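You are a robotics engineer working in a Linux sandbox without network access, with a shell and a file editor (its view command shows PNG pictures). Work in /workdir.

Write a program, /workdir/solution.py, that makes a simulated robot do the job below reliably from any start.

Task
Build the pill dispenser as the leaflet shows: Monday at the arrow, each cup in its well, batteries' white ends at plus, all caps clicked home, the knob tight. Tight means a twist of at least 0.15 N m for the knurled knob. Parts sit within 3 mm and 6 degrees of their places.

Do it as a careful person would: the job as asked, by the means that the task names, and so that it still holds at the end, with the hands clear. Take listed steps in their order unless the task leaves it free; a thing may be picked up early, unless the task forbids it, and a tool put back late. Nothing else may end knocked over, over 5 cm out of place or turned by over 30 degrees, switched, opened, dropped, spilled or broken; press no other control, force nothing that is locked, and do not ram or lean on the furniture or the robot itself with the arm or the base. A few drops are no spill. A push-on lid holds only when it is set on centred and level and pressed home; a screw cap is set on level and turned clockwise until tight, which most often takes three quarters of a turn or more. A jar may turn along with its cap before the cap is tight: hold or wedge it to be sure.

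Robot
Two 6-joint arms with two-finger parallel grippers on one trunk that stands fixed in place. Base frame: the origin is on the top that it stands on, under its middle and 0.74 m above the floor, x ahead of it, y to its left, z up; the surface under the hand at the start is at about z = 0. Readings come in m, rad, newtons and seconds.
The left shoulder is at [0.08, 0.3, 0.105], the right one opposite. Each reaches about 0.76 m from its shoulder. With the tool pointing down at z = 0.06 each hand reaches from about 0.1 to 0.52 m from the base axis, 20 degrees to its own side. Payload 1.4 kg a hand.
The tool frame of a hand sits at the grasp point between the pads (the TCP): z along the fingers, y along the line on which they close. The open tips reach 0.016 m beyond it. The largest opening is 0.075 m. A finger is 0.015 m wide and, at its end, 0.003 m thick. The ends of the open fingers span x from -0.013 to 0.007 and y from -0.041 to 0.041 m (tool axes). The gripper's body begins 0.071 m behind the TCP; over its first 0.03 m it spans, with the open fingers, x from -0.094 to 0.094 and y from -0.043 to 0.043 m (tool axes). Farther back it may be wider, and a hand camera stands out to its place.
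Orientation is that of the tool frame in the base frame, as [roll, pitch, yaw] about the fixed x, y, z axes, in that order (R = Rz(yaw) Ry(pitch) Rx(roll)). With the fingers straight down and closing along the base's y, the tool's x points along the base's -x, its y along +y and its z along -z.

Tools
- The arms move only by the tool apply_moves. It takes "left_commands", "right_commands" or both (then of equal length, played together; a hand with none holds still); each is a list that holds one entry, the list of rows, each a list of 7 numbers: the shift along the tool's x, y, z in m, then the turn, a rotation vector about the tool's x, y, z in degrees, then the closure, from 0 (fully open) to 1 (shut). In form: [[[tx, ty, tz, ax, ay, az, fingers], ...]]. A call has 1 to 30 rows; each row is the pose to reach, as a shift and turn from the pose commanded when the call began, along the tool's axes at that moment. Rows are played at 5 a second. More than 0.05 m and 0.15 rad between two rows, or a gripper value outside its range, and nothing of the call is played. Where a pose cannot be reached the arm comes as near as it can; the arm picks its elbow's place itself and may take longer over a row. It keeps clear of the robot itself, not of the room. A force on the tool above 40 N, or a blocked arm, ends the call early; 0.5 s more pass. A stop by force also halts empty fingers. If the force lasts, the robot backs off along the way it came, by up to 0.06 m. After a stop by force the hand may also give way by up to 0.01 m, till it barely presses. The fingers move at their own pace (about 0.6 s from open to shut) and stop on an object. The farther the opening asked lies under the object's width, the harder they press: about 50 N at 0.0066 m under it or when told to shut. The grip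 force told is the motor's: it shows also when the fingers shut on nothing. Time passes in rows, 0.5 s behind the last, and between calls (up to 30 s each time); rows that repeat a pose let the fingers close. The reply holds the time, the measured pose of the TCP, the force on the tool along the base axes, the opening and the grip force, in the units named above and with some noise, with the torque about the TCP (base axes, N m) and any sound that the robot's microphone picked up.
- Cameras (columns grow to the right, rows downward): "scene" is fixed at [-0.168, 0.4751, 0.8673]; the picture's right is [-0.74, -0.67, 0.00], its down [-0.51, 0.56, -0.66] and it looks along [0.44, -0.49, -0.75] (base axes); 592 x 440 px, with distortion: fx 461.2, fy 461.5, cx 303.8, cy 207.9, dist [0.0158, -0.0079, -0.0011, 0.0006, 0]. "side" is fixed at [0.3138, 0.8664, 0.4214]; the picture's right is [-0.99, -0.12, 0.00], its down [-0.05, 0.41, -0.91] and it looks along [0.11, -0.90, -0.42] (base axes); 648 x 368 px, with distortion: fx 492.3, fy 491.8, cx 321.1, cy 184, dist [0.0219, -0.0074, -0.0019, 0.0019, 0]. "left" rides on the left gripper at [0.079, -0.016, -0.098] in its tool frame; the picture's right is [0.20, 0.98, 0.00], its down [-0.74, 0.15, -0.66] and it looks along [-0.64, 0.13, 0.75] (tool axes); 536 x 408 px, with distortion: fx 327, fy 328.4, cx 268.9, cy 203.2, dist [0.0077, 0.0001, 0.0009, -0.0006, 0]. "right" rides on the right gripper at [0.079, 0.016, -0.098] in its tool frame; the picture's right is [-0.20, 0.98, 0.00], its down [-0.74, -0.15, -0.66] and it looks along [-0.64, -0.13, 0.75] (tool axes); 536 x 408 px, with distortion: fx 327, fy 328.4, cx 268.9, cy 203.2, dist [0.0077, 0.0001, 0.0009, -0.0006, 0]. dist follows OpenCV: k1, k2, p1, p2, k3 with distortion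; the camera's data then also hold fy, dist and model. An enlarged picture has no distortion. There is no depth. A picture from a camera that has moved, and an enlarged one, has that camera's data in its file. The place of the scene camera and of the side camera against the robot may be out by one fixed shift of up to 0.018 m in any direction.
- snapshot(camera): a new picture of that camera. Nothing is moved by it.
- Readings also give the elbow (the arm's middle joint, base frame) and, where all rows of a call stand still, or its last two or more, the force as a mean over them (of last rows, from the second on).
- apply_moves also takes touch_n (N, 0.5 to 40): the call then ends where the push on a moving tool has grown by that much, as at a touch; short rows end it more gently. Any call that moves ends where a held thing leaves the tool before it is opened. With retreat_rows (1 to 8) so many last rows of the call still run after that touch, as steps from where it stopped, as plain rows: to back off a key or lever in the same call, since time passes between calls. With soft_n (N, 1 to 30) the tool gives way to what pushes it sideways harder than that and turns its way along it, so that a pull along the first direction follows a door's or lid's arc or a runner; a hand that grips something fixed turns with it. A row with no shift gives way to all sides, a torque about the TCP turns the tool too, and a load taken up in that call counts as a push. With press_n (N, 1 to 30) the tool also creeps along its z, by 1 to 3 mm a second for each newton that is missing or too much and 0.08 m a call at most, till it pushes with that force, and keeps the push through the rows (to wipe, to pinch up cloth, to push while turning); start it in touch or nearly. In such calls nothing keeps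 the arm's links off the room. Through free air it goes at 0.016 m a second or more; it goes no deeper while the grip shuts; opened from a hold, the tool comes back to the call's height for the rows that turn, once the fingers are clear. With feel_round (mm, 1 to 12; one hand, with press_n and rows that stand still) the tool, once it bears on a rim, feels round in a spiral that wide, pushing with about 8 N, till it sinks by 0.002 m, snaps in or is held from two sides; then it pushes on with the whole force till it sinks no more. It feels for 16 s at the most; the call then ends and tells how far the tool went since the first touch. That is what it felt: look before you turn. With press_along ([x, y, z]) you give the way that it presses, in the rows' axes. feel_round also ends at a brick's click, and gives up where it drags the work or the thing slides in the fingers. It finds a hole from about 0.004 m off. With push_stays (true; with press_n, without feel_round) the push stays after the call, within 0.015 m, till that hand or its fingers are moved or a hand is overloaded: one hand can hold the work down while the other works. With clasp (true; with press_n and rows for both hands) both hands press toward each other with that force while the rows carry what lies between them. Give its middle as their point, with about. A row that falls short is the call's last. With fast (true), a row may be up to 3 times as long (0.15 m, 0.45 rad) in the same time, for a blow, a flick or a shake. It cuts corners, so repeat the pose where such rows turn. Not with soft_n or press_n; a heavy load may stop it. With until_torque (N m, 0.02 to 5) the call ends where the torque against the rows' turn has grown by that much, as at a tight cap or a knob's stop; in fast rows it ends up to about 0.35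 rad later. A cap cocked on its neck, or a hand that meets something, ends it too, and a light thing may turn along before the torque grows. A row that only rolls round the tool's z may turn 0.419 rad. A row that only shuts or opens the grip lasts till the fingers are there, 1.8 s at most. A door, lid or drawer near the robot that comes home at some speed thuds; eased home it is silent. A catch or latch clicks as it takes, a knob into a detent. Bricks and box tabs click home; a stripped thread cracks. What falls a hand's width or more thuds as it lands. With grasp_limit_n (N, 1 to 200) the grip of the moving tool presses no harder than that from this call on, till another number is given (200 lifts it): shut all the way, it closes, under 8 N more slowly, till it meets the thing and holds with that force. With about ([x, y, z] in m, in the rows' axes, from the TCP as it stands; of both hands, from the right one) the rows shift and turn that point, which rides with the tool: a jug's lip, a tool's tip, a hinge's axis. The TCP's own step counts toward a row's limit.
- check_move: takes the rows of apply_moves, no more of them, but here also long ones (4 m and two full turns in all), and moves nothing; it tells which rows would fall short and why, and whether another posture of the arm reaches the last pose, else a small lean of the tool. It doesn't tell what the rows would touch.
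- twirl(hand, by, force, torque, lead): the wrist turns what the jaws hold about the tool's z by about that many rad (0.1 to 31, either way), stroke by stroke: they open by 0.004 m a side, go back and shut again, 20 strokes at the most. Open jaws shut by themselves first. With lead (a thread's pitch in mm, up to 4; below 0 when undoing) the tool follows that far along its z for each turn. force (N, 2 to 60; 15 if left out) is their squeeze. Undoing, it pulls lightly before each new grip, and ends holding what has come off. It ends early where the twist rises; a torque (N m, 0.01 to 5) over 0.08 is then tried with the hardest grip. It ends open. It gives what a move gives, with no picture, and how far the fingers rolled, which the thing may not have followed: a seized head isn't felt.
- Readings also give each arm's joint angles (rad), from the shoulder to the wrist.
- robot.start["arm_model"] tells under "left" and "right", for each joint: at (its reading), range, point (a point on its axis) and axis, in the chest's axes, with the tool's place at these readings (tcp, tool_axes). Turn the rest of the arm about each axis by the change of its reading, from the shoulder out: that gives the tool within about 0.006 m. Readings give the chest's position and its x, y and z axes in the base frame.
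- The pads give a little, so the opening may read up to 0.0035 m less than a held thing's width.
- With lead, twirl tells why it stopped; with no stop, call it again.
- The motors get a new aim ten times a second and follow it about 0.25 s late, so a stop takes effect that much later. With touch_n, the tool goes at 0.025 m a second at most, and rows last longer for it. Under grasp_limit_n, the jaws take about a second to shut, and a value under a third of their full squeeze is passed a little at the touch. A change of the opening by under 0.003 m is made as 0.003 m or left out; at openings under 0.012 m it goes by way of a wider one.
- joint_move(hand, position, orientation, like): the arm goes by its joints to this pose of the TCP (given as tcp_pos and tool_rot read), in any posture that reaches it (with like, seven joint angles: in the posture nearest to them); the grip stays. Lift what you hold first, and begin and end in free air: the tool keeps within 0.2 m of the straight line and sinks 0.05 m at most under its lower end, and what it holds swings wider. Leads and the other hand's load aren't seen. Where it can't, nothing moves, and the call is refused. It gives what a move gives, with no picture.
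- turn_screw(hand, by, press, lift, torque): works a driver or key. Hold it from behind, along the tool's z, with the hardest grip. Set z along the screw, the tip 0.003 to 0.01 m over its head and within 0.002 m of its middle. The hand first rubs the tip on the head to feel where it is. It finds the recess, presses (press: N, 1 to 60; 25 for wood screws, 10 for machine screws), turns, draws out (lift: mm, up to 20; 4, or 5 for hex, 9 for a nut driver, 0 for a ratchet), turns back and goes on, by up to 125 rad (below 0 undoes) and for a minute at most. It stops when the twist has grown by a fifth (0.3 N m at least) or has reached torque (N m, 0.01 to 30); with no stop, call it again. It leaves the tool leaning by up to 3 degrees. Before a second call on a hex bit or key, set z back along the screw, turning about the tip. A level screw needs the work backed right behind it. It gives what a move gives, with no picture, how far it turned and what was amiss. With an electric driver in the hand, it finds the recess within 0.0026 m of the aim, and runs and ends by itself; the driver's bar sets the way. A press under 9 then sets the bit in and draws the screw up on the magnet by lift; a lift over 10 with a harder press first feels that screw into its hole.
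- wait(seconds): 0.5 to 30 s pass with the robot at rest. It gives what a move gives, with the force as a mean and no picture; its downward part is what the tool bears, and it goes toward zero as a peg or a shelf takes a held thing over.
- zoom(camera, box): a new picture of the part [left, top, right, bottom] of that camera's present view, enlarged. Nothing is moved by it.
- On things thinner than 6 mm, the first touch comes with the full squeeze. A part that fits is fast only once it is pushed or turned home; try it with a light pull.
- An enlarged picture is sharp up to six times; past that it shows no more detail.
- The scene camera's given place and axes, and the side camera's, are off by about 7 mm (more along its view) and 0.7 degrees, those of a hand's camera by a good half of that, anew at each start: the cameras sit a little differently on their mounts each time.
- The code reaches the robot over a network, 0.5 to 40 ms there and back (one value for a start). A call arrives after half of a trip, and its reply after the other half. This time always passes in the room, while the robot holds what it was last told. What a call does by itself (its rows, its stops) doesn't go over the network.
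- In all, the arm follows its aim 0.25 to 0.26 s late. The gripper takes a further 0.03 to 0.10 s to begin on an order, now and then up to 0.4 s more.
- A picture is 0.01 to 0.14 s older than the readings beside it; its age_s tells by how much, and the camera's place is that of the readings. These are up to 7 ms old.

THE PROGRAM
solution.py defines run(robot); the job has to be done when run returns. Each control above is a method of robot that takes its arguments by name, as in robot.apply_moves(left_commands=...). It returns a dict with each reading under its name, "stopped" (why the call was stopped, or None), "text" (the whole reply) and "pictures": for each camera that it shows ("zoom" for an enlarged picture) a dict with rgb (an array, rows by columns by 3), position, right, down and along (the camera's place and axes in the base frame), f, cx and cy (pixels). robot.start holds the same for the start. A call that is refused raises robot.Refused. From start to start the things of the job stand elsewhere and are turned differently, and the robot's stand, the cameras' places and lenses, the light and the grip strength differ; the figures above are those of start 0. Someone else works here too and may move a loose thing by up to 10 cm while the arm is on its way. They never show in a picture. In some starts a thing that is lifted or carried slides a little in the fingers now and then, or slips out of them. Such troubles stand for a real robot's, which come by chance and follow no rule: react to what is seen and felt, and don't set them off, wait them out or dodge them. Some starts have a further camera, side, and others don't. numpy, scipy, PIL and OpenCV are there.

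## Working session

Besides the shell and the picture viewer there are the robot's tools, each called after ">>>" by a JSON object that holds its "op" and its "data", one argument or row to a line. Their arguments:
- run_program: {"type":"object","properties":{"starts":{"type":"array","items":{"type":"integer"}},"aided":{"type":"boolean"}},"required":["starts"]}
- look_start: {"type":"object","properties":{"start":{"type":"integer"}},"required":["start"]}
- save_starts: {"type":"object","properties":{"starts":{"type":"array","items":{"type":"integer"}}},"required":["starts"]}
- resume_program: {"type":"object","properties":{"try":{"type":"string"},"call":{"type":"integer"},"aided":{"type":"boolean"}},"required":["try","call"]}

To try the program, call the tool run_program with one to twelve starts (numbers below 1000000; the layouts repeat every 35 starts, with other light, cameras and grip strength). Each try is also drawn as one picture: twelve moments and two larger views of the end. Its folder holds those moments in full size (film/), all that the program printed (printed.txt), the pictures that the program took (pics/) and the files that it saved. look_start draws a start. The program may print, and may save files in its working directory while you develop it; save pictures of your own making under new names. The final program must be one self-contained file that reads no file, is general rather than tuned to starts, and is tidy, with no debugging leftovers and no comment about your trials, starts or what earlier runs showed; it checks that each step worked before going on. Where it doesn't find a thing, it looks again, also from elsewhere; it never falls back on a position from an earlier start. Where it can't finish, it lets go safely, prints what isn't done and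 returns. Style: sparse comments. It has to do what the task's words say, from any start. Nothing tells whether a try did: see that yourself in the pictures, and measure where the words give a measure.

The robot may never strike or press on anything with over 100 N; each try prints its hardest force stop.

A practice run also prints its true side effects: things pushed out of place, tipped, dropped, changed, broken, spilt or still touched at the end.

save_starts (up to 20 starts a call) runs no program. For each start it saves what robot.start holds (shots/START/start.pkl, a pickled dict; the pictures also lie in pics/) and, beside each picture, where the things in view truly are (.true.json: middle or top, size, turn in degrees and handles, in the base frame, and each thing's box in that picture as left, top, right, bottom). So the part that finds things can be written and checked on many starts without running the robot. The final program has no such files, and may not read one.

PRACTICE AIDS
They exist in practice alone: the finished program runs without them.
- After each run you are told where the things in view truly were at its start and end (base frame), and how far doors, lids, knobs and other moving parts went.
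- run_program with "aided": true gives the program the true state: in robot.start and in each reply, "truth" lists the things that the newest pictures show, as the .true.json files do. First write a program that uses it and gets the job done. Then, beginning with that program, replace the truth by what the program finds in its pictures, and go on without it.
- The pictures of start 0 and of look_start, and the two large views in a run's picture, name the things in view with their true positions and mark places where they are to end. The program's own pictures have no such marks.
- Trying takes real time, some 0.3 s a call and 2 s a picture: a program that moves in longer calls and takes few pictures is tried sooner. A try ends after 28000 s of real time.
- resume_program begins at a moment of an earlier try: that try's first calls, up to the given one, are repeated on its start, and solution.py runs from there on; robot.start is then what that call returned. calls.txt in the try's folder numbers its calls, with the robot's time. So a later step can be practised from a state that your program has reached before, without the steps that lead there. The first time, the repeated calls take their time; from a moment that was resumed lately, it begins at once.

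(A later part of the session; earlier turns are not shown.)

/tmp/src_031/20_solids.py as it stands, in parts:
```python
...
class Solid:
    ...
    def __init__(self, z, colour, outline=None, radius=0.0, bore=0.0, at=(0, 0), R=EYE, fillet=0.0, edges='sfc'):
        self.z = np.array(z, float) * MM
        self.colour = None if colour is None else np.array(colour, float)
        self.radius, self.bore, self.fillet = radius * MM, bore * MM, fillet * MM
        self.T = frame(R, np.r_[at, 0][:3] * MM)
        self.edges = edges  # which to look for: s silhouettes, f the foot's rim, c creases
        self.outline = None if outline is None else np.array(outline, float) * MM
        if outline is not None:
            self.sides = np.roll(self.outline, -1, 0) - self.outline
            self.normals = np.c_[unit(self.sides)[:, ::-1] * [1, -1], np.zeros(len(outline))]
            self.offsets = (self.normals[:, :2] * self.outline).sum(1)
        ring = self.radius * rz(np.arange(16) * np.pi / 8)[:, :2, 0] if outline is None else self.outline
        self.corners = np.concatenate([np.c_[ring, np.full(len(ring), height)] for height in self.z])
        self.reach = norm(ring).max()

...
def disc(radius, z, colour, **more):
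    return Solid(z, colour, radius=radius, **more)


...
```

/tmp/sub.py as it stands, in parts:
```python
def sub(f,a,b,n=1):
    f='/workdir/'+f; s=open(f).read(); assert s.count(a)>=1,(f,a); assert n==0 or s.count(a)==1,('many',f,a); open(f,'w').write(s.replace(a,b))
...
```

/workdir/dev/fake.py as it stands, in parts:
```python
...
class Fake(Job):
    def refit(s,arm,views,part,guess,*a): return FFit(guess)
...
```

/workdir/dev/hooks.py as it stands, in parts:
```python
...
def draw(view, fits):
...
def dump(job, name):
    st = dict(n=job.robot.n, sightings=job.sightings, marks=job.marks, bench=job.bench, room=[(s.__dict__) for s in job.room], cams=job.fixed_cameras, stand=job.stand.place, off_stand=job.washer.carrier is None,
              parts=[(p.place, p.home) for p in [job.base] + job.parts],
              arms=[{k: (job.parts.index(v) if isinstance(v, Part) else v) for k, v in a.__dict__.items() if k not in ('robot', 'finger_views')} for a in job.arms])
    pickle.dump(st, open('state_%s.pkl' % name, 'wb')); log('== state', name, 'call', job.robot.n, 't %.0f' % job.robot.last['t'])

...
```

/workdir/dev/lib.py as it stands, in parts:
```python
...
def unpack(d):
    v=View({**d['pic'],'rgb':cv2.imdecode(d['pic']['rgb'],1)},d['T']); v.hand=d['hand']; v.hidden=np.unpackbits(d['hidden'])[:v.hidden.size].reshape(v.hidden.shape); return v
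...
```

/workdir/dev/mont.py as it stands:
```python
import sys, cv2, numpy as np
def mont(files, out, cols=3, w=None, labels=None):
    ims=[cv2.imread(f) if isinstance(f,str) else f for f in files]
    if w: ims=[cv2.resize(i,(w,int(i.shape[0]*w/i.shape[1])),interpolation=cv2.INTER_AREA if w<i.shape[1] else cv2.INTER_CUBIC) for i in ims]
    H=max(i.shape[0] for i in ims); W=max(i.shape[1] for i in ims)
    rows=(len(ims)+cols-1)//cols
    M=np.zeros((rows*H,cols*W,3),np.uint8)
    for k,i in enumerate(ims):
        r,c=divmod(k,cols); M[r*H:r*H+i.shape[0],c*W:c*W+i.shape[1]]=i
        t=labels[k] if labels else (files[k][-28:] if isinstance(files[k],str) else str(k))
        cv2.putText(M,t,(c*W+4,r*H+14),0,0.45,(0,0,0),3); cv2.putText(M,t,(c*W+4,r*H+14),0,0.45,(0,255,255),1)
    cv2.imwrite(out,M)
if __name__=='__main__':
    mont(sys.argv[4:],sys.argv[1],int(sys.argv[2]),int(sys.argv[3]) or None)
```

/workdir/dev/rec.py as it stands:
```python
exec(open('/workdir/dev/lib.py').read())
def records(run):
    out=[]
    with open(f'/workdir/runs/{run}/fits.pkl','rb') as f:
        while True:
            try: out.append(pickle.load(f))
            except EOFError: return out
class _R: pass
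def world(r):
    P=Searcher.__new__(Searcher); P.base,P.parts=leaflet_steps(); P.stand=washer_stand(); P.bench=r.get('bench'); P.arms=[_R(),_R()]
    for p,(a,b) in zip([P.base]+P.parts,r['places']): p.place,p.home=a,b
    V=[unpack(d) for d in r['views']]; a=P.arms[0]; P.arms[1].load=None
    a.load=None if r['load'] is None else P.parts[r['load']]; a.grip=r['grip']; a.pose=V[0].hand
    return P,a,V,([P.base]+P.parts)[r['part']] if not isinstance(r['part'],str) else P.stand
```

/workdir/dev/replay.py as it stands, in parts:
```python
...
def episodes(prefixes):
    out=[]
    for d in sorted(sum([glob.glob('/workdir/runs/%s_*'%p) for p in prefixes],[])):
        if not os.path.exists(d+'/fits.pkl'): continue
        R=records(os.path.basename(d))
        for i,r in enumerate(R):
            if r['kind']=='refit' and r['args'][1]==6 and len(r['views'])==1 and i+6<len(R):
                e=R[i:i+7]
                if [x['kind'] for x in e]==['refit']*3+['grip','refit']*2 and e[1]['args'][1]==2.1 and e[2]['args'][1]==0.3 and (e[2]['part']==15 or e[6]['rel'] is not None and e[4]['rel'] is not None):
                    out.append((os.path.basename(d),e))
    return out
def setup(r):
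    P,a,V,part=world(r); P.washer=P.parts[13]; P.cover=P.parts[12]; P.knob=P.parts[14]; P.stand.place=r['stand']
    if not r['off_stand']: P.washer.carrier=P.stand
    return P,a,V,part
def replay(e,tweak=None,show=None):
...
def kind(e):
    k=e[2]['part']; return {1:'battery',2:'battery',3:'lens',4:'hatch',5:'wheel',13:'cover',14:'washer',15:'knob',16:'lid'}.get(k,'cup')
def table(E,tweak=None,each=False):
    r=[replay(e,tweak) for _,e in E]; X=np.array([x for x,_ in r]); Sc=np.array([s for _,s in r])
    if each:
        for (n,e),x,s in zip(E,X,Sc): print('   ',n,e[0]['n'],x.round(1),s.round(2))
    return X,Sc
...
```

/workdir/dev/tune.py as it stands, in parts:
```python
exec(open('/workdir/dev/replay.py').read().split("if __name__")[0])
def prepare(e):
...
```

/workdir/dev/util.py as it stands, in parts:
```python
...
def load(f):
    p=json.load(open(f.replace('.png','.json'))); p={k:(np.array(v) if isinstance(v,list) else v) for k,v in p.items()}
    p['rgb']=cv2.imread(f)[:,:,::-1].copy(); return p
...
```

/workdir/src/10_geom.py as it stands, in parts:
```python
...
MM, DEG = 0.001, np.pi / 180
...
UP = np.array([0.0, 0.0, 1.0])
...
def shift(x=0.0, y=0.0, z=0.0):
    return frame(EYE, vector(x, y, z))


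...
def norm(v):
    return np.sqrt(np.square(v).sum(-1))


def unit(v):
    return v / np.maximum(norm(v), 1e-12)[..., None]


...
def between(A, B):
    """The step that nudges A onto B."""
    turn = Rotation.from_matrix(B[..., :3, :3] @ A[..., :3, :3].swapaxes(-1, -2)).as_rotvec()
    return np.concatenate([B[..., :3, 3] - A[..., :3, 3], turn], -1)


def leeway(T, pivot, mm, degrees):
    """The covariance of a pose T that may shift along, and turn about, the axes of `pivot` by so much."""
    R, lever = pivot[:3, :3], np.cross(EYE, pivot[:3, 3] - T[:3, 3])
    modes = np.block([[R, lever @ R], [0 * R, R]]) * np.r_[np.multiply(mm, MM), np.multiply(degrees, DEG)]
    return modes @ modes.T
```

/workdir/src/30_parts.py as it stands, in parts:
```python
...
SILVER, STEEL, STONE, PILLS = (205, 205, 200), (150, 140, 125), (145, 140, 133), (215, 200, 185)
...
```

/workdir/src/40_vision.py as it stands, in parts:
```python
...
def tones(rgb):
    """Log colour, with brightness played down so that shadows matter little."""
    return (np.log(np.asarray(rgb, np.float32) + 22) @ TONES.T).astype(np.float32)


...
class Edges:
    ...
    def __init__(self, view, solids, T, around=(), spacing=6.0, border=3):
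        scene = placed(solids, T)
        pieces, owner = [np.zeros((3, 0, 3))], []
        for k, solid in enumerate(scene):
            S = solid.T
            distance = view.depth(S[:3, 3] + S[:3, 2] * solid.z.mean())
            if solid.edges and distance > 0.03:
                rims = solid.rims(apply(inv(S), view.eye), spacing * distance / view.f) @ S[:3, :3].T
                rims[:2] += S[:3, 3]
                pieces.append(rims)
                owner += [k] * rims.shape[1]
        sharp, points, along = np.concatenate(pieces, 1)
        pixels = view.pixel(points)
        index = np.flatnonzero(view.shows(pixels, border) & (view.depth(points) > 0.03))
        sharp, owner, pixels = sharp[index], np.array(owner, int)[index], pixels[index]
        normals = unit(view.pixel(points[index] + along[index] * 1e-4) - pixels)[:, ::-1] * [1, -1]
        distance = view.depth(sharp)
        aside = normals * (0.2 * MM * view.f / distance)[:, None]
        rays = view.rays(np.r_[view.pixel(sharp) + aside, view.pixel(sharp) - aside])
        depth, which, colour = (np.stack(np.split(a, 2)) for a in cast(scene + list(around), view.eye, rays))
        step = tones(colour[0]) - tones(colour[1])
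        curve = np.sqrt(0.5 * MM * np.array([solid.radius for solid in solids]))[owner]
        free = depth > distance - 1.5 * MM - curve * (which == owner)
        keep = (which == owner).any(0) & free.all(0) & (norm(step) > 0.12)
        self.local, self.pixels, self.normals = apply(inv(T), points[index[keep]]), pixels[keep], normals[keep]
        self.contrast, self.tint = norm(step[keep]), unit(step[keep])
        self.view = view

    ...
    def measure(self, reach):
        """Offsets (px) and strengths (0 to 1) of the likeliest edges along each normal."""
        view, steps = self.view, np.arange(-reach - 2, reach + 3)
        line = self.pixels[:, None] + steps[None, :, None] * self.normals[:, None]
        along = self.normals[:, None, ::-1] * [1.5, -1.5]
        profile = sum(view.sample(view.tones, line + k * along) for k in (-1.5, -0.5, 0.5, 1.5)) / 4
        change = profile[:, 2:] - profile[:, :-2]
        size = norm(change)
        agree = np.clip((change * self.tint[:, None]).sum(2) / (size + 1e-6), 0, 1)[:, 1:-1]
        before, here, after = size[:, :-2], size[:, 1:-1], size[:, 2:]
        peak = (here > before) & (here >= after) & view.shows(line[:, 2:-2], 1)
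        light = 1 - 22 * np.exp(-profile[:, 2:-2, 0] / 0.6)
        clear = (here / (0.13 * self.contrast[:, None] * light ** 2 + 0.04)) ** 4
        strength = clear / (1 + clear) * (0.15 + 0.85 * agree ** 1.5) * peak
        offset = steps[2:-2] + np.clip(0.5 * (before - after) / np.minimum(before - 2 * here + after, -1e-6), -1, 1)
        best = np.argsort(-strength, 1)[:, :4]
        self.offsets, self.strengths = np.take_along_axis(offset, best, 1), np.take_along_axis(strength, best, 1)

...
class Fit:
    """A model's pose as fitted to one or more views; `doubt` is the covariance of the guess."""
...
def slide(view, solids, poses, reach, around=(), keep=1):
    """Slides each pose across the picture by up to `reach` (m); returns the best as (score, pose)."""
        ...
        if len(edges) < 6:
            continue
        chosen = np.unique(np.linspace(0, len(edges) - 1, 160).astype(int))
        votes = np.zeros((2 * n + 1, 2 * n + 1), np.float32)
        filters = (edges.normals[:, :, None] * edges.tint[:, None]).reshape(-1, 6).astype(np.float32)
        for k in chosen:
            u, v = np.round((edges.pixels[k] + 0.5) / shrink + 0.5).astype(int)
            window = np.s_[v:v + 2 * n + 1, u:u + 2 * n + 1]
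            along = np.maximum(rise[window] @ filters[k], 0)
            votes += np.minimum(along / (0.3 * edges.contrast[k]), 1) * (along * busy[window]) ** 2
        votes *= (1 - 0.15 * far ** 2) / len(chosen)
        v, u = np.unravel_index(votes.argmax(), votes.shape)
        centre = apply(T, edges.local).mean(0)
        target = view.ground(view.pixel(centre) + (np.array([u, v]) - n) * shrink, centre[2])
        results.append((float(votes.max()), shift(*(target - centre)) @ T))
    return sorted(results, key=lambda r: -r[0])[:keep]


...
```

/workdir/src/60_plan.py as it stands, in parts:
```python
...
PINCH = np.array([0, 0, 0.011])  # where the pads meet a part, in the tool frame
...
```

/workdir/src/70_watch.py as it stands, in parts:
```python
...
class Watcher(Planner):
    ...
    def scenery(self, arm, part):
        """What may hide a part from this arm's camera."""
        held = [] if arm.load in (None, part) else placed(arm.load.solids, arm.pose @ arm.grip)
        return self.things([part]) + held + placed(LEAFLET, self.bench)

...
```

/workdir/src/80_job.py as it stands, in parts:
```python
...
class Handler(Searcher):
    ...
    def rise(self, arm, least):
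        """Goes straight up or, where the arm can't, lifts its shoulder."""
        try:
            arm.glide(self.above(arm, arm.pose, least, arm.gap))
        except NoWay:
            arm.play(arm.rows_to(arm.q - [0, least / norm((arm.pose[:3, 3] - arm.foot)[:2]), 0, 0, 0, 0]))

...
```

View /workdir/v/a.jpg

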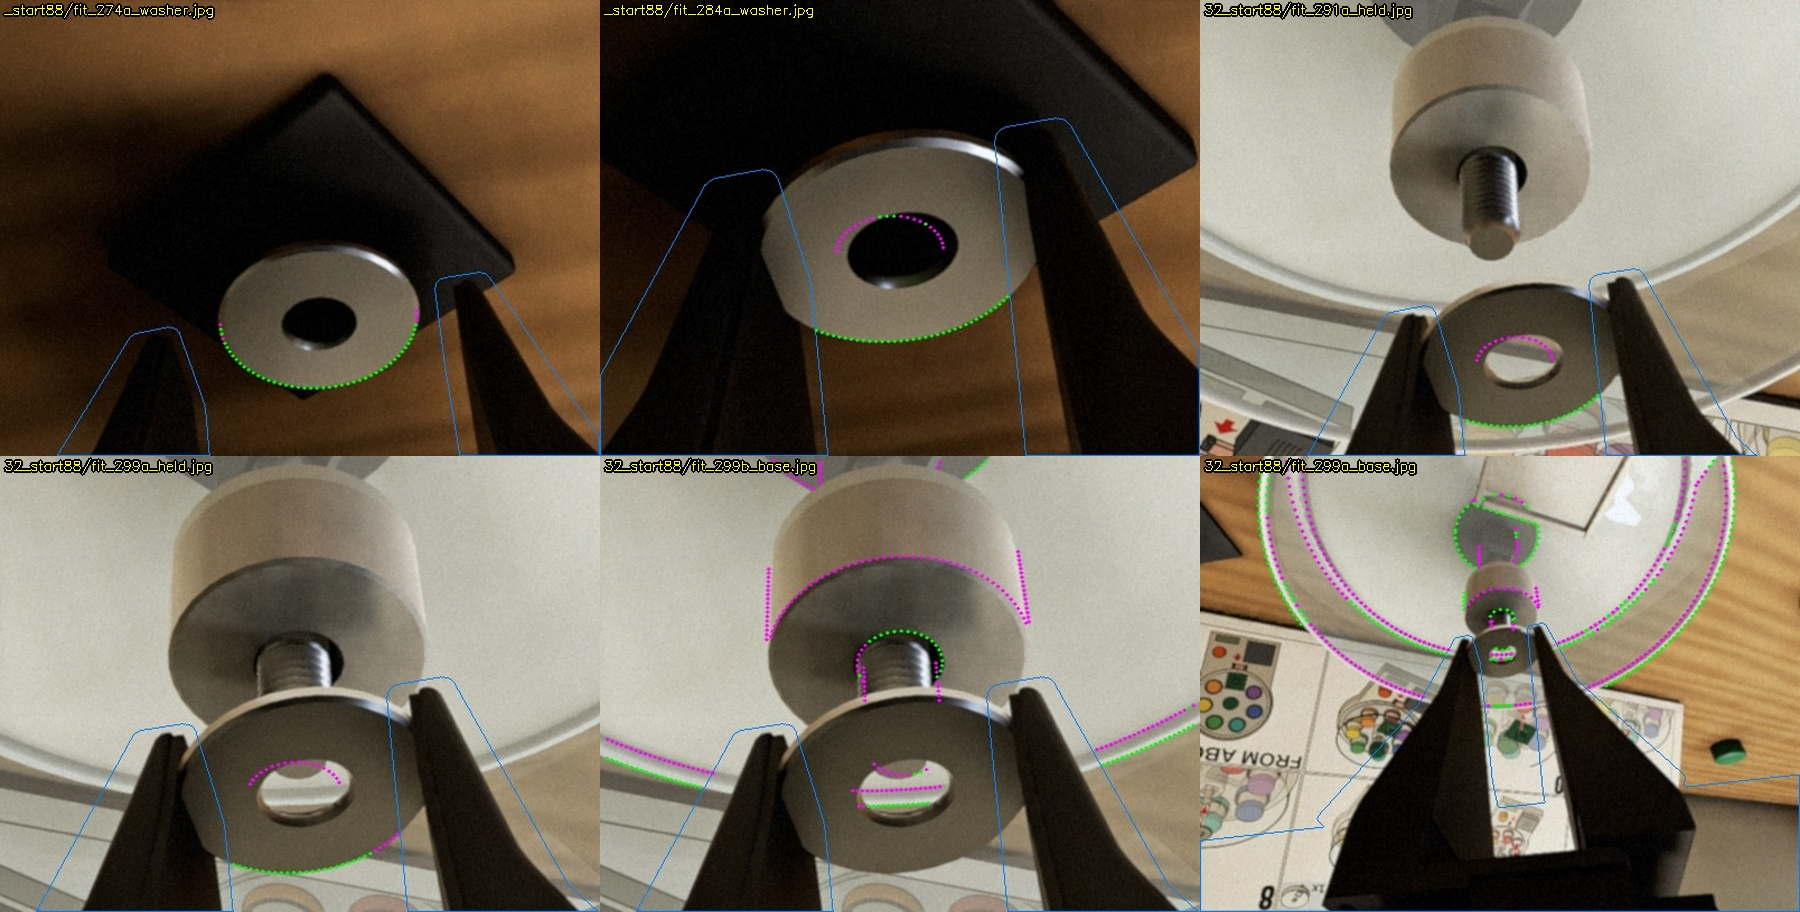

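```bash
cd /workdir && export OMP_NUM_THREADS=1 OPENBLAS_NUM_THREADS=1; cat dev/lib.py dev/pack.py dev/sub.py; cp -r src /tmp/src_032
python - <<'E'
exec(open('/workdir/dev/sub.py').read())
sub('src/20_solids.py',"# which to look for: s silhouettes, f the foot's rim, c creases","# which to look for: s silhouettes, f the foot's rim, c creases; e: light or dark, either way")
sub('src/40_vision.py',"""        step = tones(colour[0]) - tones(colour[1])
""","""        either = np.array(['e' in solid.edges for solid in solids])[owner]
        step = np.where(either[:, None], [0.25, 0, 0], tones(colour[0]) - tones(colour[1]))
""")
sub('src/40_vision.py',"self.contrast, self.tint = norm(step[keep]), unit(step[keep])","self.contrast, self.tint, self.either = norm(step[keep]), unit(step[keep]), either[keep]")
sub('src/40_vision.py',"agree = np.clip((change * self.tint[:, None]).sum(2) / (size + 1e-6), 0, 1)[:, 1:-1]","agree = np.clip((change * self.tint[:, None]).sum(2) / (size + 1e-6), self.either[:, None], 1)[:, 1:-1]")
sub('src/40_vision.py',"""            along = np.maximum(rise[window] @ filters[k], 0)
""","""            along = rise[window] @ filters[k]
            along = np.maximum(along, -along * edges.either[k])
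""")
sub('dev/replay.py',"R=records(os.path.basename(d))","R=[r for r in records(os.path.basename(d)) if not (r['kind']=='refit' and r['part']==14 and r['args'][1]==2 and r['args'][2]==0.01 and len(r['args'])==3)]")
E
cat > dev/t16.py <<'E'
exec(open('/workdir/dev/replay.py').read().split("if __name__")[0])
E=[x for x in episodes(['031','032']) if kind(x[1])=='washer']
def W(solids,hub=None):
    def tw(P):
        P.washer.solids=solids
        if hub: P.cover.solids[2].edges=hub[0]; P.cover.solids[3].edges=hub[1]; P.base.solids[11].edges=hub[2]
    return tw
V={'old':None,
 'full':W([disc(12.8,(0,2),STEEL,bore=4.75,edges='sfce')]),
 'sil':W([disc(12.8,(0,2),STEEL,bore=4.75,edges='sfe')]),
 'top':W([disc(12.8,(1.9,2),STEEL,bore=4.75,edges='sfe')]),
 'full+hub':W([disc(12.8,(0,2),STEEL,bore=4.75,edges='sfce')],('sce','sf','se')),
 }
if __name__=='__main__':
  for k,tw in V.items():
    X,Sc=table(E,tw); print('%-9s n%d'%(k,len(X)),X.mean(0).round(1),'sd',X.std(0).round(1),'max',abs(X[:,5:7]).max(0).round(1),Sc.mean(0).round(2),flush=True)
E
time python dev/t16.py
```

```text
import sys,os; sys.path.insert(0,'/workdir/dev')
import pickle,glob,json,time
for f in sorted(glob.glob('/workdir/src/*.py')): exec(compile(open(f).read(),f,'exec'))
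np.set_printoptions(precision=3,suppress=True,linewidth=200)
from mont import mont
from util import load,rect
def draw(view,fits,scale=1):
    im=cv2.resize(view.rgb[:,:,::-1],None,fx=scale,fy=scale,interpolation=cv2.INTER_CUBIC).copy()
    cs,_=cv2.findContours(cv2.resize(view.hidden,None,fx=scale,fy=scale,interpolation=cv2.INTER_NEAREST),cv2.RETR_LIST,cv2.CHAIN_APPROX_SIMPLE); cv2.drawContours(im,cs,-1,(255,128,0),1)
    for f in fits:
        for e in f.edges:
            if e.view is not view: continue
            w=e.misses(f.T,1.5)[1]
            for p,k in zip(view.pixel(apply(f.T,e.local)),w):
                cv2.circle(im,tuple(np.round(((p+0.5)*scale-0.5)*16).astype(int)),16,(0,255,0) if k>0.4 else (255,0,255),-1,cv2.LINE_AA,4)
    return im
FING=np.array([(x,y,z) for xs,ys,z in (((-9,5),(-0.5,4),17),((-30,11),(-0.5,12),-20),((-75,17),(-0.5,33),-62)) for x in xs for y in ys])*MM
def cover_fingers(view,hand,gap,pad=2.5*MM):
    for s in (-1,1):
        pts=(FING+[0,gap/2,0])*[1,s,1]
        for a,b in ((0,8),(4,12)):
            cv2.fillConvexPoly(view.hidden,cv2.convexHull(np.round(view.pixel(apply(hand,pts[a:b]))).astype(np.int32)),1)
    body=[(x*MM,y*MM,z*MM) for x in(-95,8) for y in(-70,70) for z in(-58,-75)]
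    cv2.fillConvexPoly(view.hidden,cv2.convexHull(np.round(view.pixel(apply(hand,body))).astype(np.int32)),1)
    k=int(pad*view.f/0.13)*2+1
    view.hidden=cv2.dilate(view.hidden,np.ones((k,k),np.uint8))
def dimfit(model,P,shots,free,prior=3.0,iters=4,spread=[.02]*3+[.06]*3,reach=6,verbose=True):
    """shots: dicts with views,guess,T"""
    P=dict(P); P0=dict(P)
    for it in range(iters):
        S=model(P); H=np.eye(len(free))/prior**2*1e-6*1e6; g=np.array([(P0[k]-P[k]) for k in free])/prior**2; sc=[]
        Sd=[model({**P,k:P[k]+1e-4}) for k in free]
        for sh in shots:
            sp=sh.get('spread',spread); ar=sh.get('around',())
            f=Fit(sh["views"],S,sh["guess"],np.diag(sp)**2,reach=reach,start=sh['T'],around=ar); sh['T']=f.T; sh['fit']=f; sc.append(f.score)
            if f.score<0.3: continue
            A=[];M=[];W=[]
            for e in f.edges:
                v=e.view; e.measure(5); miss,w,sl=e.misses(f.T,3.0 if it<iters-2 else 1.5)
                pts=apply(f.T,e.local); D=np.zeros((len(e),len(free)))
                for k in np.unique(e.owner):
                    so=S[k]; ST=f.T@so.T; dist=v.depth(ST[:3,3]+ST[:3,2]*so.z.mean()); spc=6*dist/v.f
                    r0=apply(ST,so.rims(apply(inv(ST),v.eye),spc)[1]); m=np.flatnonzero(e.owner==k)
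                    near=np.argmin(((pts[m,None]-r0[None])**2).sum(2),1)
                    for j,Sj in enumerate(Sd):
                        s2=Sj[k]
                        if np.array_equal(s2.T,so.T) and np.array_equal(s2.z,so.z) and s2.radius==so.radius and s2.bore==so.bore and s2.fillet==so.fillet and np.array_equal(s2.outline,so.outline): continue
                        ST2=f.T@s2.T; r1=apply(ST2,s2.rims(apply(inv(ST2),v.eye),spc)[1])
                        if len(r1)==len(r0): D[m,j]=((r1-r0)[near]*sl[m,:3]).sum(1)/1e-4
                A.append(np.c_[sl,D]);M.append(miss);W.append(w)
            A,M,W=map(np.concatenate,(A,M,W)); N=(A.T*W/5)@A; b=(A.T*W/5)@M
            pr=np.diag(np.asarray(sp,float)**-2); N[:6,:6]+=pr; b[:6]+=pr@between(f.T,sh['guess'])
            K=N[6:,:6]@np.linalg.inv(N[:6,:6]); H+=N[6:,6:]-K@N[:6,6:]; g+=b[6:]-K@b[:6]
        d=np.linalg.solve(H,g)
        for k,x in zip(free,d): P[k]+=x*(1.5 if it<iters-2 else 1)
        if verbose: print(it,'score %.3f min %.2f'%(np.mean(sc),np.min(sc)),'maxstep %.2f'%np.abs(d).max(),flush=True)
    sd=np.sqrt(np.diag(np.linalg.inv(H)))
    print(', '.join('%s=%.2f'%(k,P[k])+('(%.1f)'%s if s>0.15 else '') for k,s in zip(free,sd)))
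    return P
def mount_of(pic,T,gap):
    v=View(pic); v.T=inv(T)@v.T; S=finger_model(gap)
    C=np.diag([.003]*3+[.005]*3)**2; f=Fit([v],S,np.eye(4),C,reach=24); f=Fit([v],S,np.eye(4),C,reach=8,start=f.T)
    return f.T
def shots_of(word,runs=(19,17)):
    out=[]
    for run in runs:
        D=pickle.load(open(f'/workdir/runs/007_start{run}/log.pkl','rb'))
        for l in D['log']:
            if word in l['thing']['name']:
                vs=[View(p) for p in l['pics']]
                for v in vs: cover_fingers(v,l['T'],0.075,6*MM)
                t=l['thing']; out.append(dict(views=vs,thing=t,run=run,h=l['h'],hand=l['T']))
    return out
def truth_of(s):
    out={}
    for cam in ('scene','side','left','right'):
        tr=json.load(open(f'/workdir/shots/{s}/pics/000_{cam}.true.json'))
        tr=tr if isinstance(tr,list) else tr.get('things',tr)
        for t in tr: out[(t['name'],tuple(t['centre']))]=t
    return list(out.values())
def start_of(s): return pickle.load(open(f'/workdir/shots/{s}/start.pkl','rb'))
def unpack(d):
    v=View({**d['pic'],'rgb':cv2.imdecode(d['pic']['rgb'],1)},d['T']); v.hand=d['hand']; v.hidden=np.unpackbits(d['hidden'])[:v.hidden.size].reshape(v.hidden.shape); return v
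def wire(view,solids,im=None,col=(0,255,255)):
    im=view.rgb[:,:,::-1].copy() if im is None else im
    for s in solids:
        c=apply(s.T,s.corners); n=len(c)//2
        for i in range(n):
            for a,b in ((i,(i+1)%n),(n+i,n+(i+1)%n))+(((i,n+i),) if n<10 or i%4==0 else ()):
                p=np.linspace(c[a],c[b],40); p=p[view.depth(p)>0.03]
                if len(p)>1: cv2.polylines(im,[np.clip(view.pixel(p),-5000,5000).round().astype(np.int32)],False,col,1,cv2.LINE_AA)
    return im
T0 = time.time()
def pack(v): return dict(pic={**v.picture, 'rgb': cv2.imencode('.jpg', v.rgb, [cv2.IMWRITE_JPEG_QUALITY, 96])[1]}, T=v.T, hand=v.hand, hidden=np.packbits(v.hidden))
def sub(f,a,b,n=1):
    f='/workdir/'+f; s=open(f).read(); assert s.count(a)>=1,(f,a); assert n==0 or s.count(a)==1,('many',f,a); open(f,'w').write(s.replace(a,b))
def span(f,a,b,new):
    f='/workdir/'+f; s=open(f).read(); i=s.index(a); j=s.index(b,i) if b else len(s); open(f,'w').write(s[:i]+new+s[j:])
old       n20 [-0.4 -0.2  0.5 -0.1  0.1  0.5 -0.1  0. ] sd [2.6 2.9 0.9 0.5 0.9 0.7 0.8 0.9] max [1.5 2.8] [0.76 0.71 0.55 0.66 0.36 0.49 0.35]
full      n20 [-0.5 -0.4  1.1 -0.1 -0.1  1.1 -0.1 -0.2] sd [1.9 2.3 1.1 0.5 1.2 1.  0.7 1.3] max [3.4 1.5] [0.76 0.69 0.62 0.66 0.36 0.68 0.35]
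sil       n20 [-0.4 -0.4  1.  -0.1  0.1  1.  -0.1 -0.1] sd [2.4 2.4 0.9 0.6 1.2 0.8 0.9 1.3] max [2.8 2.4] [0.78 0.73 0.66 0.65 0.36 0.68 0.35]
top       n20 [-0.1  0.1 -0.  -0.1  0.6 -0.1 -0.1  0.5] sd [2.9 2.9 1.1 0.5 1.1 1.1 0.7 0.9] max [3.1 1.5] [0.79 0.74 0.62 0.75 0.36 0.72 0.35]
full+hub  n20 [-0.5 -0.4  1.1 -0.1  0.   1.  -0.1 -0.1] sd [1.9 2.3 1.  0.6 1.3 1.  0.8 1.4] max [3.1 1.5] [0.76 0.69 0.62 0.66 0.4  0.68 0.4 ]
real	3m23.809s
user	3m22.648s
sys	0m0.367s
```

```bash
cd /workdir && export OMP_NUM_THREADS=1 OPENBLAS_NUM_THREADS=1; cat > dev/t17.py <<'E'
exec(open('/workdir/dev/t16.py').read().split("if __name__")[0])
tw=V[sys.argv[1]]
files=[]
for n,e in E:
    x,s=replay(e,tw); print(n,e[0]['n'],x.round(1),s.round(2),flush=True)
    ims=replay(e,tw,True)
    for j in (2,5):
        v,f=ims[j]; fs=[f]+([ims[6][1]] if j==5 else [])
        cv2.imwrite('/tmp/w_%s_%d_%d.jpg'%(n,e[0]['n'],j),draw(v,fs))
E
rm -f /tmp/w_*; time python dev/t17.py full+hub; python dev/mont.py v/a.jpg 5 400 $(ls /tmp/w_*_5.jpg)
```

```text
Traceback (most recent call last):
  File "/workdir/dev/t17.py", line 1, in <module>
    exec(open('/workdir/dev/t16.py').read().split("if __name__")[0])
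    ~~~~^^^^^^^^^^^^^^^^^^^^^^^^^^^^^^^^^^^^^^^^^^^^^^^^^^^^^^^^^^^^
  File "<string>", line 1
    exec(open('/workdir/dev/replay.py').read().split("
                                                     ^
SyntaxError: unterminated string literal (detected at line 1)

real	0m0.068s
user	0m0.035s
sys	0m0.016s
ls: cannot access '/tmp/w_*_5.jpg': No such file or directory
Traceback (most recent call last):
  File "/workdir/dev/mont.py", line 14, in <module>
    mont(sys.argv[4:],sys.argv[1],int(sys.argv[2]),int(sys.argv[3]) or None)
    ~~~~^^^^^^^^^^^^^^^^^^^^^^^^^^^^^^^^^^^^^^^^^^^^^^^^^^^^^^^^^^^^^^^^^^^^
  File "/workdir/dev/mont.py", line 5, in mont
    H=max(i.shape[0] for i in ims); W=max(i.shape[1] for i in ims)
ValueError: max() iterable argument is empty
```

View /workdir/v/a.jpg

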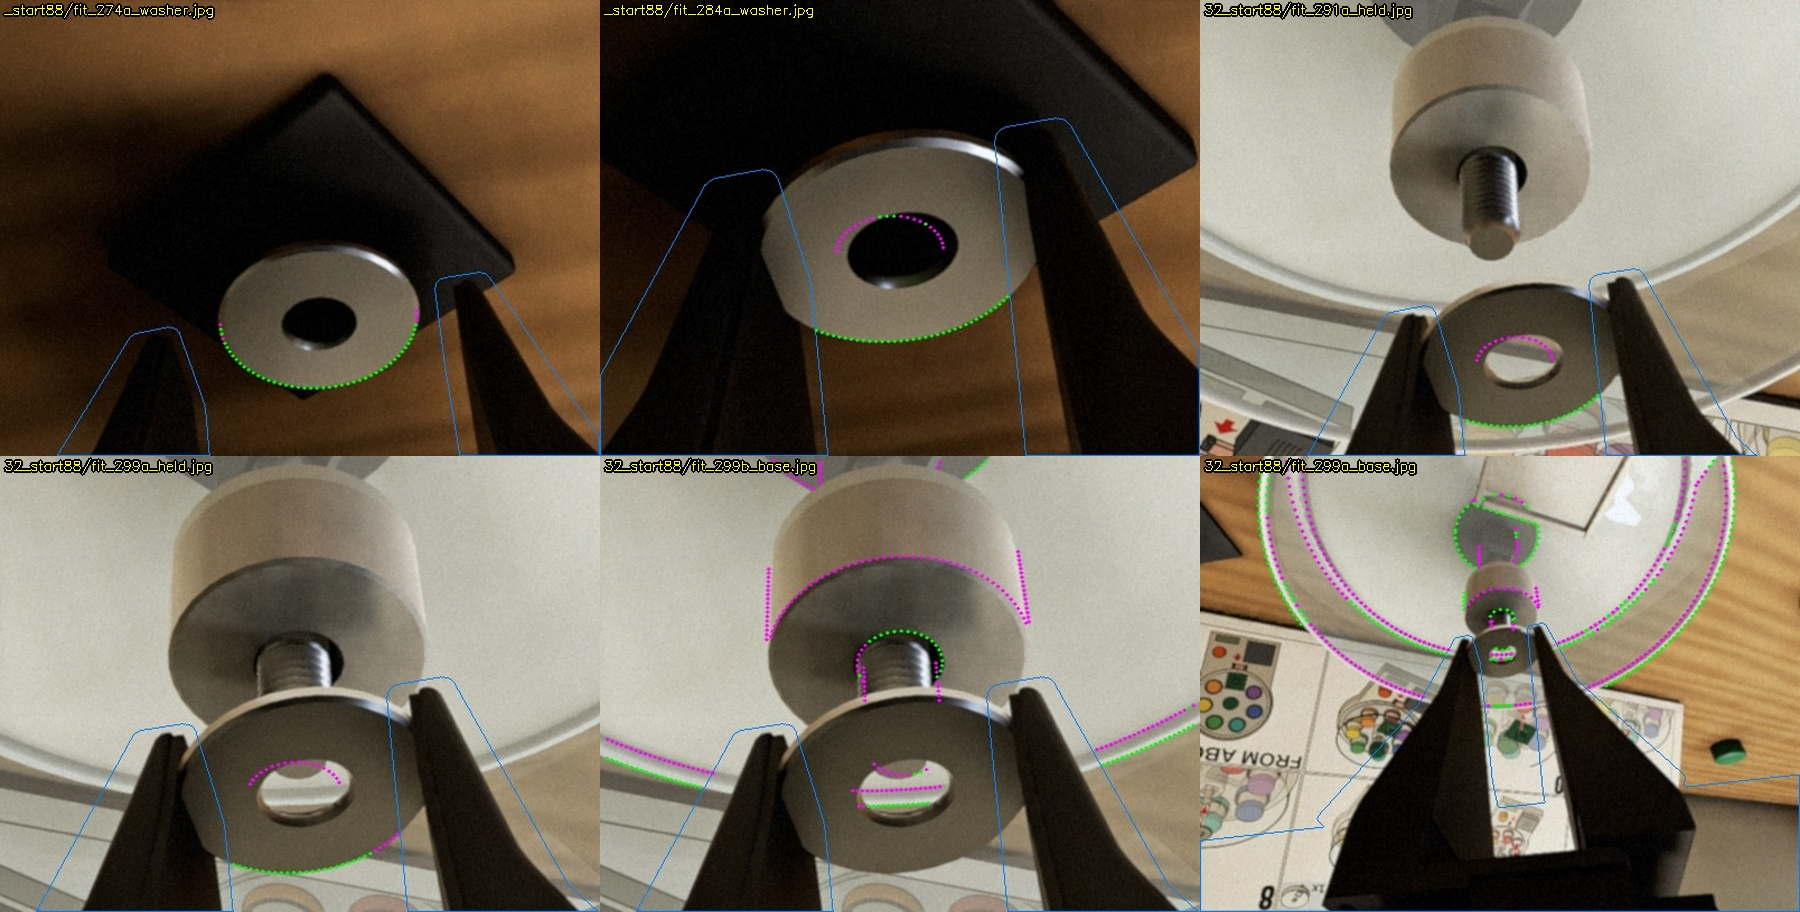

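```bash
cd /workdir && export OMP_NUM_THREADS=1 OPENBLAS_NUM_THREADS=1; cat > dev/t17.py <<'E'
exec(open('/workdir/dev/replay.py').read().split("if __name__")[0])
if not os.path.exists('/tmp/E_w.pkl'): pickle.dump([x for x in episodes(['031','032']) if kind(x[1])=='washer'],open('/tmp/E_w.pkl','wb'))
E=pickle.load(open('/tmp/E_w.pkl','rb'))
def tw(P):
    P.washer.solids=[disc(12.8,(0,2),STEEL,bore=4.75,edges='sfce')]
    P.cover.solids[2].edges='sce'; P.base.solids[11].edges='se'
for n,e in E:
    x,s=replay(e,tw); print(n,e[0]['n'],x.round(1),s.round(2),flush=True)
    ims=replay(e,tw,True)
    for j in (2,5):
        v,f=ims[j]; fs=[f]
        cv2.imwrite('/tmp/w_%s_%d_%d.jpg'%(n,e[0]['n'],j),draw(v,fs))
    v,f=ims[6]; cv2.imwrite('/tmp/w_%s_%d_6.jpg'%(n,e[0]['n']),draw(v,[f]))
E
rm -f /tmp/w_*; time python dev/t17.py; python dev/mont.py v/a.jpg 5 400 $(ls /tmp/w_*_5.jpg)
```

```text
031_start35 1355 [-2.6 -1.5  1.2  0.4  0.6  1.   1.2  0.4] [0.73 0.63 0.77 0.77 0.34 0.77 0.35]
031_start39 1398 [ 0.1  0.8 -0.  -0.1  0.7 -0.4 -0.5  1. ] [0.71 0.65 0.57 0.67 0.38 0.66 0.35]
031_start40 1114 [-0.5 -0.5  1.2 -1.5 -0.2  0.8 -1.4 -0.3] [0.78 0.71 0.71 0.74 0.36 0.74 0.32]
031_start41 1202 [-2.2 -1.3 -0.5  0.7  2.6 -0.   1.5  1.4] [0.67 0.61 0.58 0.73 0.35 0.76 0.35]
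031_start42 1661 [-0.8 -0.5  0.8  1.  -0.2  0.8  0.3 -0.5] [0.73 0.64 0.76 0.81 0.39 0.81 0.37]
031_start44 1960 [ 0.4 -0.5 -1.4 -0.7  1.8 -1.4 -0.4  2.5] [0.75 0.65 0.53 0.62 0.33 0.59 0.34]
031_start48 1330 [-2.1 -1.4  1.2 -0.3  0.8  0.9  0.   0.3] [0.81 0.74 0.76 0.77 0.33 0.75 0.33]
031_start50 1235 [ 0.8  0.8  0.7 -0.5  0.2  0.5 -0.4  0.6] [0.87 0.77 0.7  0.74 0.37 0.72 0.37]
031_start52 1300 [-0.4 -0.5  1.  -0.1  0.6  0.7  0.7  0.4] [0.75 0.68 0.56 0.64 0.31 0.59 0.29]
031_start53 1255 [-1.4 -2.   1.5  0.1 -1.1  1.7  0.2 -1.7] [0.73 0.71 0.74 0.83 0.36 0.73 0.36]
032_start43 417 [-0.1 -2.9  2.9  0.2 -2.4  2.3 -0.1 -2.5] [0.84 0.79 0.46 0.69 0.52 0.74 0.5 ]
032_start71 653 [ 0.   0.6  1.3 -0.  -0.7  1.6  0.5  0.3] [0.68 0.66 0.66 0.74 0.48 0.73 0.47]
032_start71 1083 [-1.4 -3.6  1.3  0.1  0.3  0.6 -0.6 -0.8] [0.87 0.83 0.46 0.54 0.46 0.74 0.46]
032_start75 282 [-1.2 -0.2  0.3 -0.8  0.9  0.7 -1.5  1. ] [0.77 0.69 0.51 0.51 0.46 0.57 0.47]
032_start77 211 [-0.8 -1.3  1.3 -0.3  1.   1.3  0.2  1.8] [0.65 0.62 0.29 0.44 0.39 0.43 0.44]
032_start79 529 [ 6.4  7.5  2.6  0.1 -2.7  3.1  0.1 -3.3] [0.85 0.78 0.79 0.69 0.47 0.68 0.47]
032_start83 315 [-2.5 -1.8  2.4  0.2 -1.   1.6  0.4 -0.4] [0.75 0.69 0.75 0.62 0.4  0.64 0.4 ]
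032_start87 188 [ 0.2  0.3  0.6  0.4  0.3  0.9  0.6 -0.4] [0.8  0.71 0.63 0.67 0.58 0.76 0.57]
032_start88 261 [-2.5 -2.8  1.8 -0.6  0.4  2.1 -1.5  0. ] [0.7  0.64 0.46 0.44 0.38 0.57 0.4 ]
032_start88 450 [ 0.6  1.9  2.7 -1.2 -1.6  1.9 -0.5 -1.8] [0.83 0.72 0.69 0.62 0.37 0.57 0.38]
real	1m22.498s
user	1m21.442s
sys	0m0.432s
```

View /workdir/v/a.jpg

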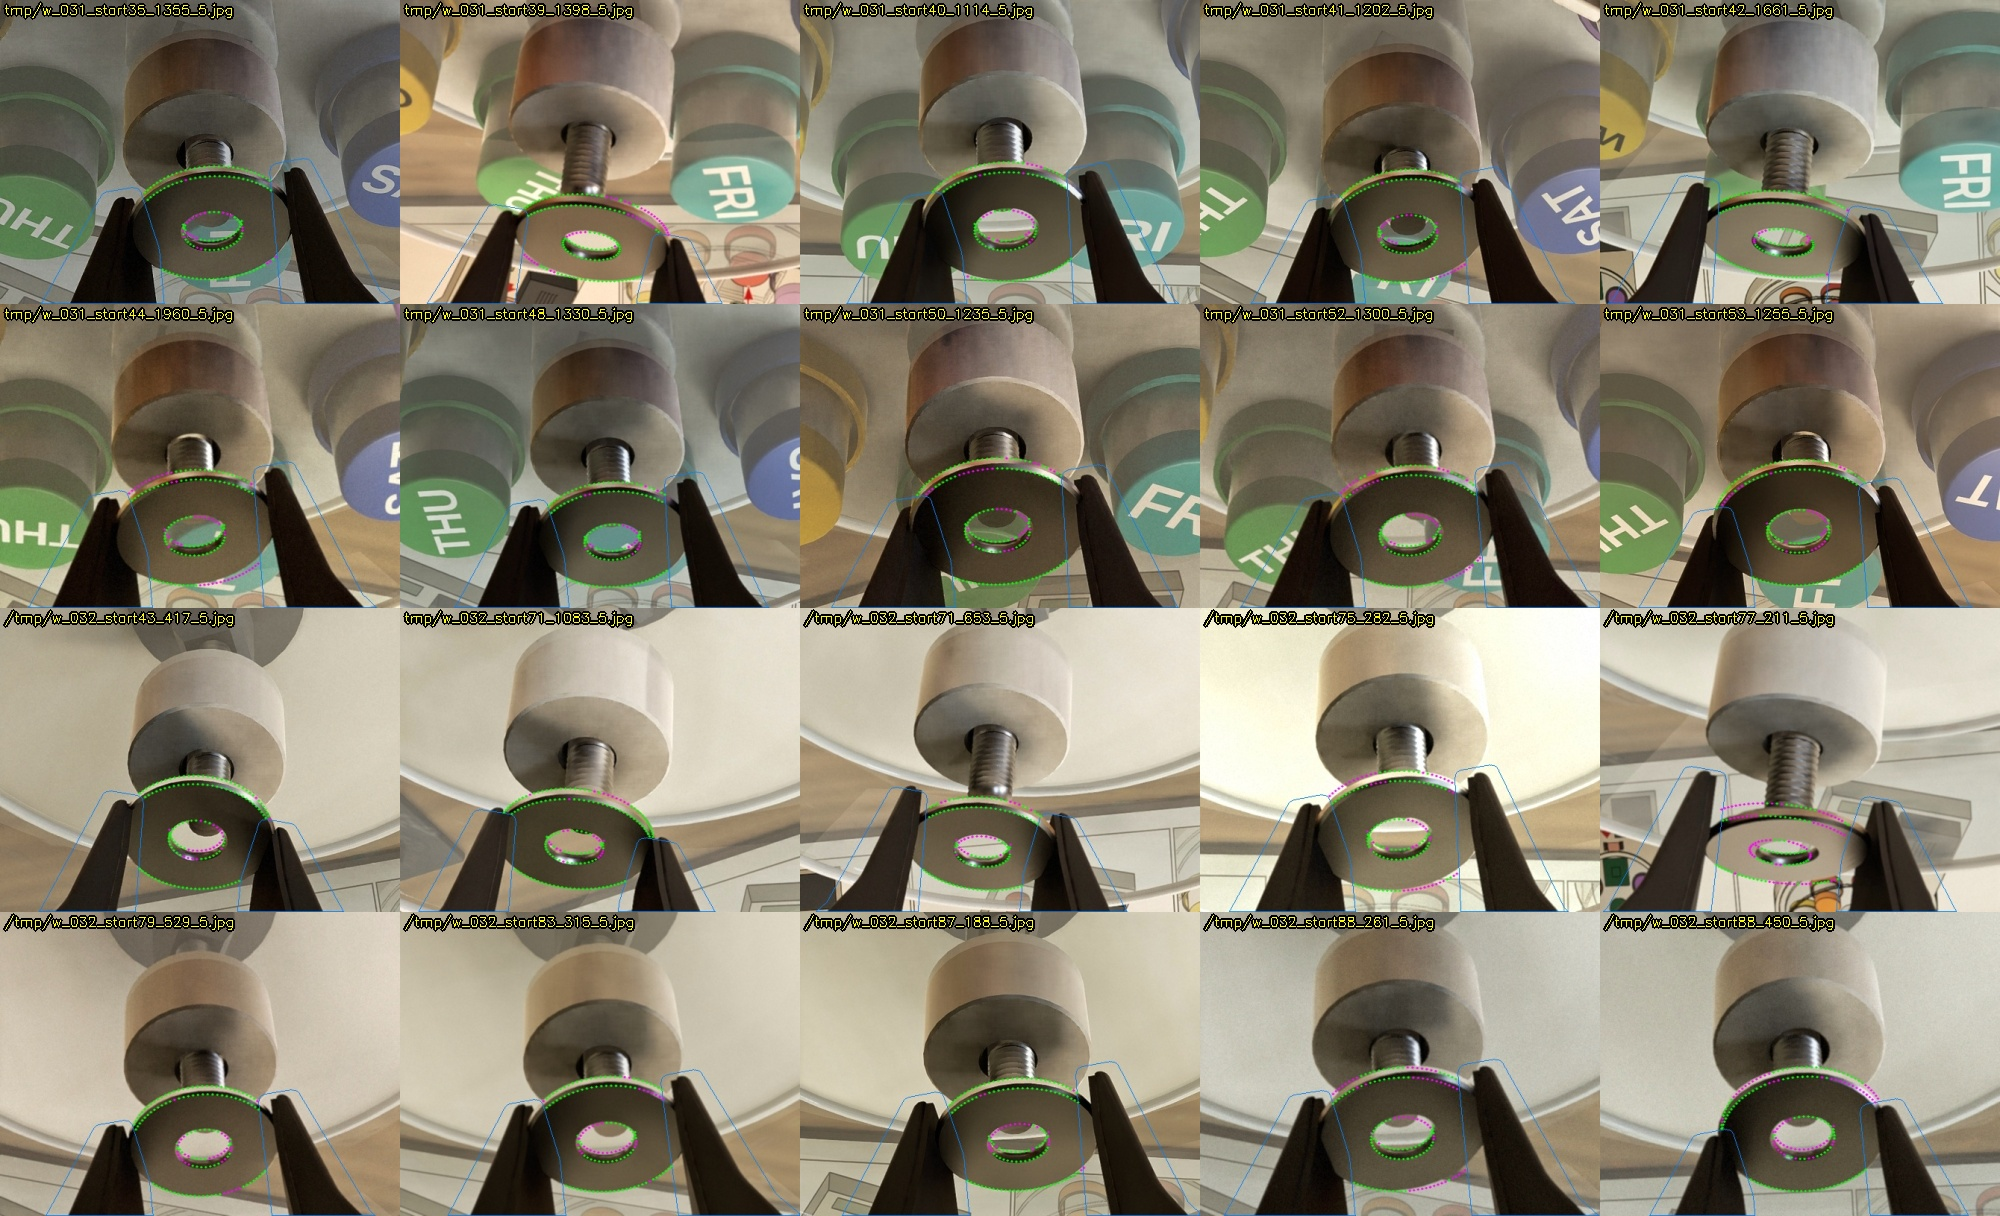

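```bash
cd /workdir && export OMP_NUM_THREADS=1 OPENBLAS_NUM_THREADS=1; grep -h -i -A12 '"washer' shots/0/pics/000_scene.true.json | head -30; cat > dev/t18.py <<'E'
exec(open('/workdir/dev/replay.py').read().split("if __name__")[0])
E=pickle.load(open('/tmp/E_w.pkl','rb'))
C=[]
for n,e in E:
    for g,b in (e[3:5],e[5:7]):
        P,a,V,host=setup(b); P.cover.solids[2].edges='sce'; P.base.solids[11].edges='se'
        h=P.refit(a,V,host,*b['args']); v=V[-1]
        C.append(dict(n=n,view=g['views'][0],true=h.T@b['rel'],grip=g['grip'],around=P.scenery(a,a.load),pre=e[1]['views'][0],shut=e[2]['views'][0]))
for c in C: c['around']=[s.__dict__ for s in c['around'] if not isinstance(s,Dome)]
pickle.dump(C,open('/tmp/C_w.pkl','wb'))
E
python dev/t18.py
cat > dev/t19.py <<'E'
exec(open('/workdir/dev/lib.py').read())
C=pickle.load(open('/tmp/C_w.pkl','rb'))
for c in C: c['v']=unpack(c['view'])
def run(R,b,t,f,edges='sfce',show=False,mm=3,deg=3):
    S=[disc(R,(2-t,2),STEEL,bore=b,fillet=f,edges=edges)]; X=[]; Sc=[]
    for i,c in enumerate(C):
        v=c['v']; guess=v.hand@c['grip']; pinch=v.hand@shift(*PINCH)
        doubt=leeway(guess,pinch,[mm,1,mm],[1,deg,0.3])+leeway(guess,guess,[0]*3,[0,0,0.5])
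        starts=[guess]+[T for _,T in slide(v,S,[guess],4*MM)]
        fits=[Fit([v],S,guess,doubt,(),12,s) for s in starts]
        f_=Fit([v],S,guess,doubt,(),6,max(fits,key=lambda f:f.score).T)
        d=(f_.T-c['true'])[:3,3]; ray=unit(f_.T[:3,3]-v.eye); side=unit(np.cross(UP,ray)); fw=unit(ray*[1,1,0])
        X.append([d@ray,d@side,d@np.cross(ray,side),d@fw]); Sc.append(f_.score)
        if show: print(c['n'],(np.array(X[-1])/MM).round(1),round(f_.score,2),(between(guess,f_.T)[3:]/DEG).round(1)); cv2.imwrite('/tmp/x_%02d.jpg'%i,draw(v,[f_]))
    X=np.array(X)/MM; print((R,b,t,f,edges),'ray side up fwd',X.mean(0).round(2),'sd',X.std(0).round(2),'score %.3f'%np.mean(Sc),flush=True)
if __name__=='__main__':
  for a in eval(sys.argv[1]): run(*a)
E
time python dev/t19.py "[(12.8,4.75,2,0),(12.8,4.5,2,0),(12.8,4.75,2,0.3),(13,4.5,2,0.3),(13,4.7,2,0.5),(12.8,4.75,1.6,0),(12.8,4.6,1.6,0)]"
```

```text
(12.8, 4.75, 2, 0, 'sfce') ray side up fwd [ 1.47 -0.07  0.7   1.56] sd [1.54 0.69 0.55 1.14] score 0.701
(12.8, 4.5, 2, 0, 'sfce') ray side up fwd [ 1.67 -0.04  0.7   1.71] sd [1.49 0.67 0.56 1.09] score 0.636
(12.8, 4.75, 2, 0.3, 'sfce') ray side up fwd [ 0.32 -0.1   0.72  0.69] sd [1.18 0.68 0.55 0.88] score 0.752
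(13, 4.5, 2, 0.3, 'sfce') ray side up fwd [ 1.61 -0.11  0.7   1.64] sd [1.61 0.7  0.55 1.18] score 0.647
(13, 4.7, 2, 0.5, 'sfce') ray side up fwd [ 0.9  -0.11  0.74  1.12] sd [1.23 0.67 0.55 0.89] score 0.729
(12.8, 4.75, 1.6, 0, 'sfce') ray side up fwd [ 1.27 -0.1   0.61  1.3 ] sd [1.62 0.7  0.56 1.22] score 0.707
(12.8, 4.6, 1.6, 0, 'sfce') ray side up fwd [ 2.07 -0.12  0.57  1.9 ] sd [1.83 0.74 0.56 1.43] score 0.675
real	0m13.448s
user	0m13.080s
sys	0m0.303s
```

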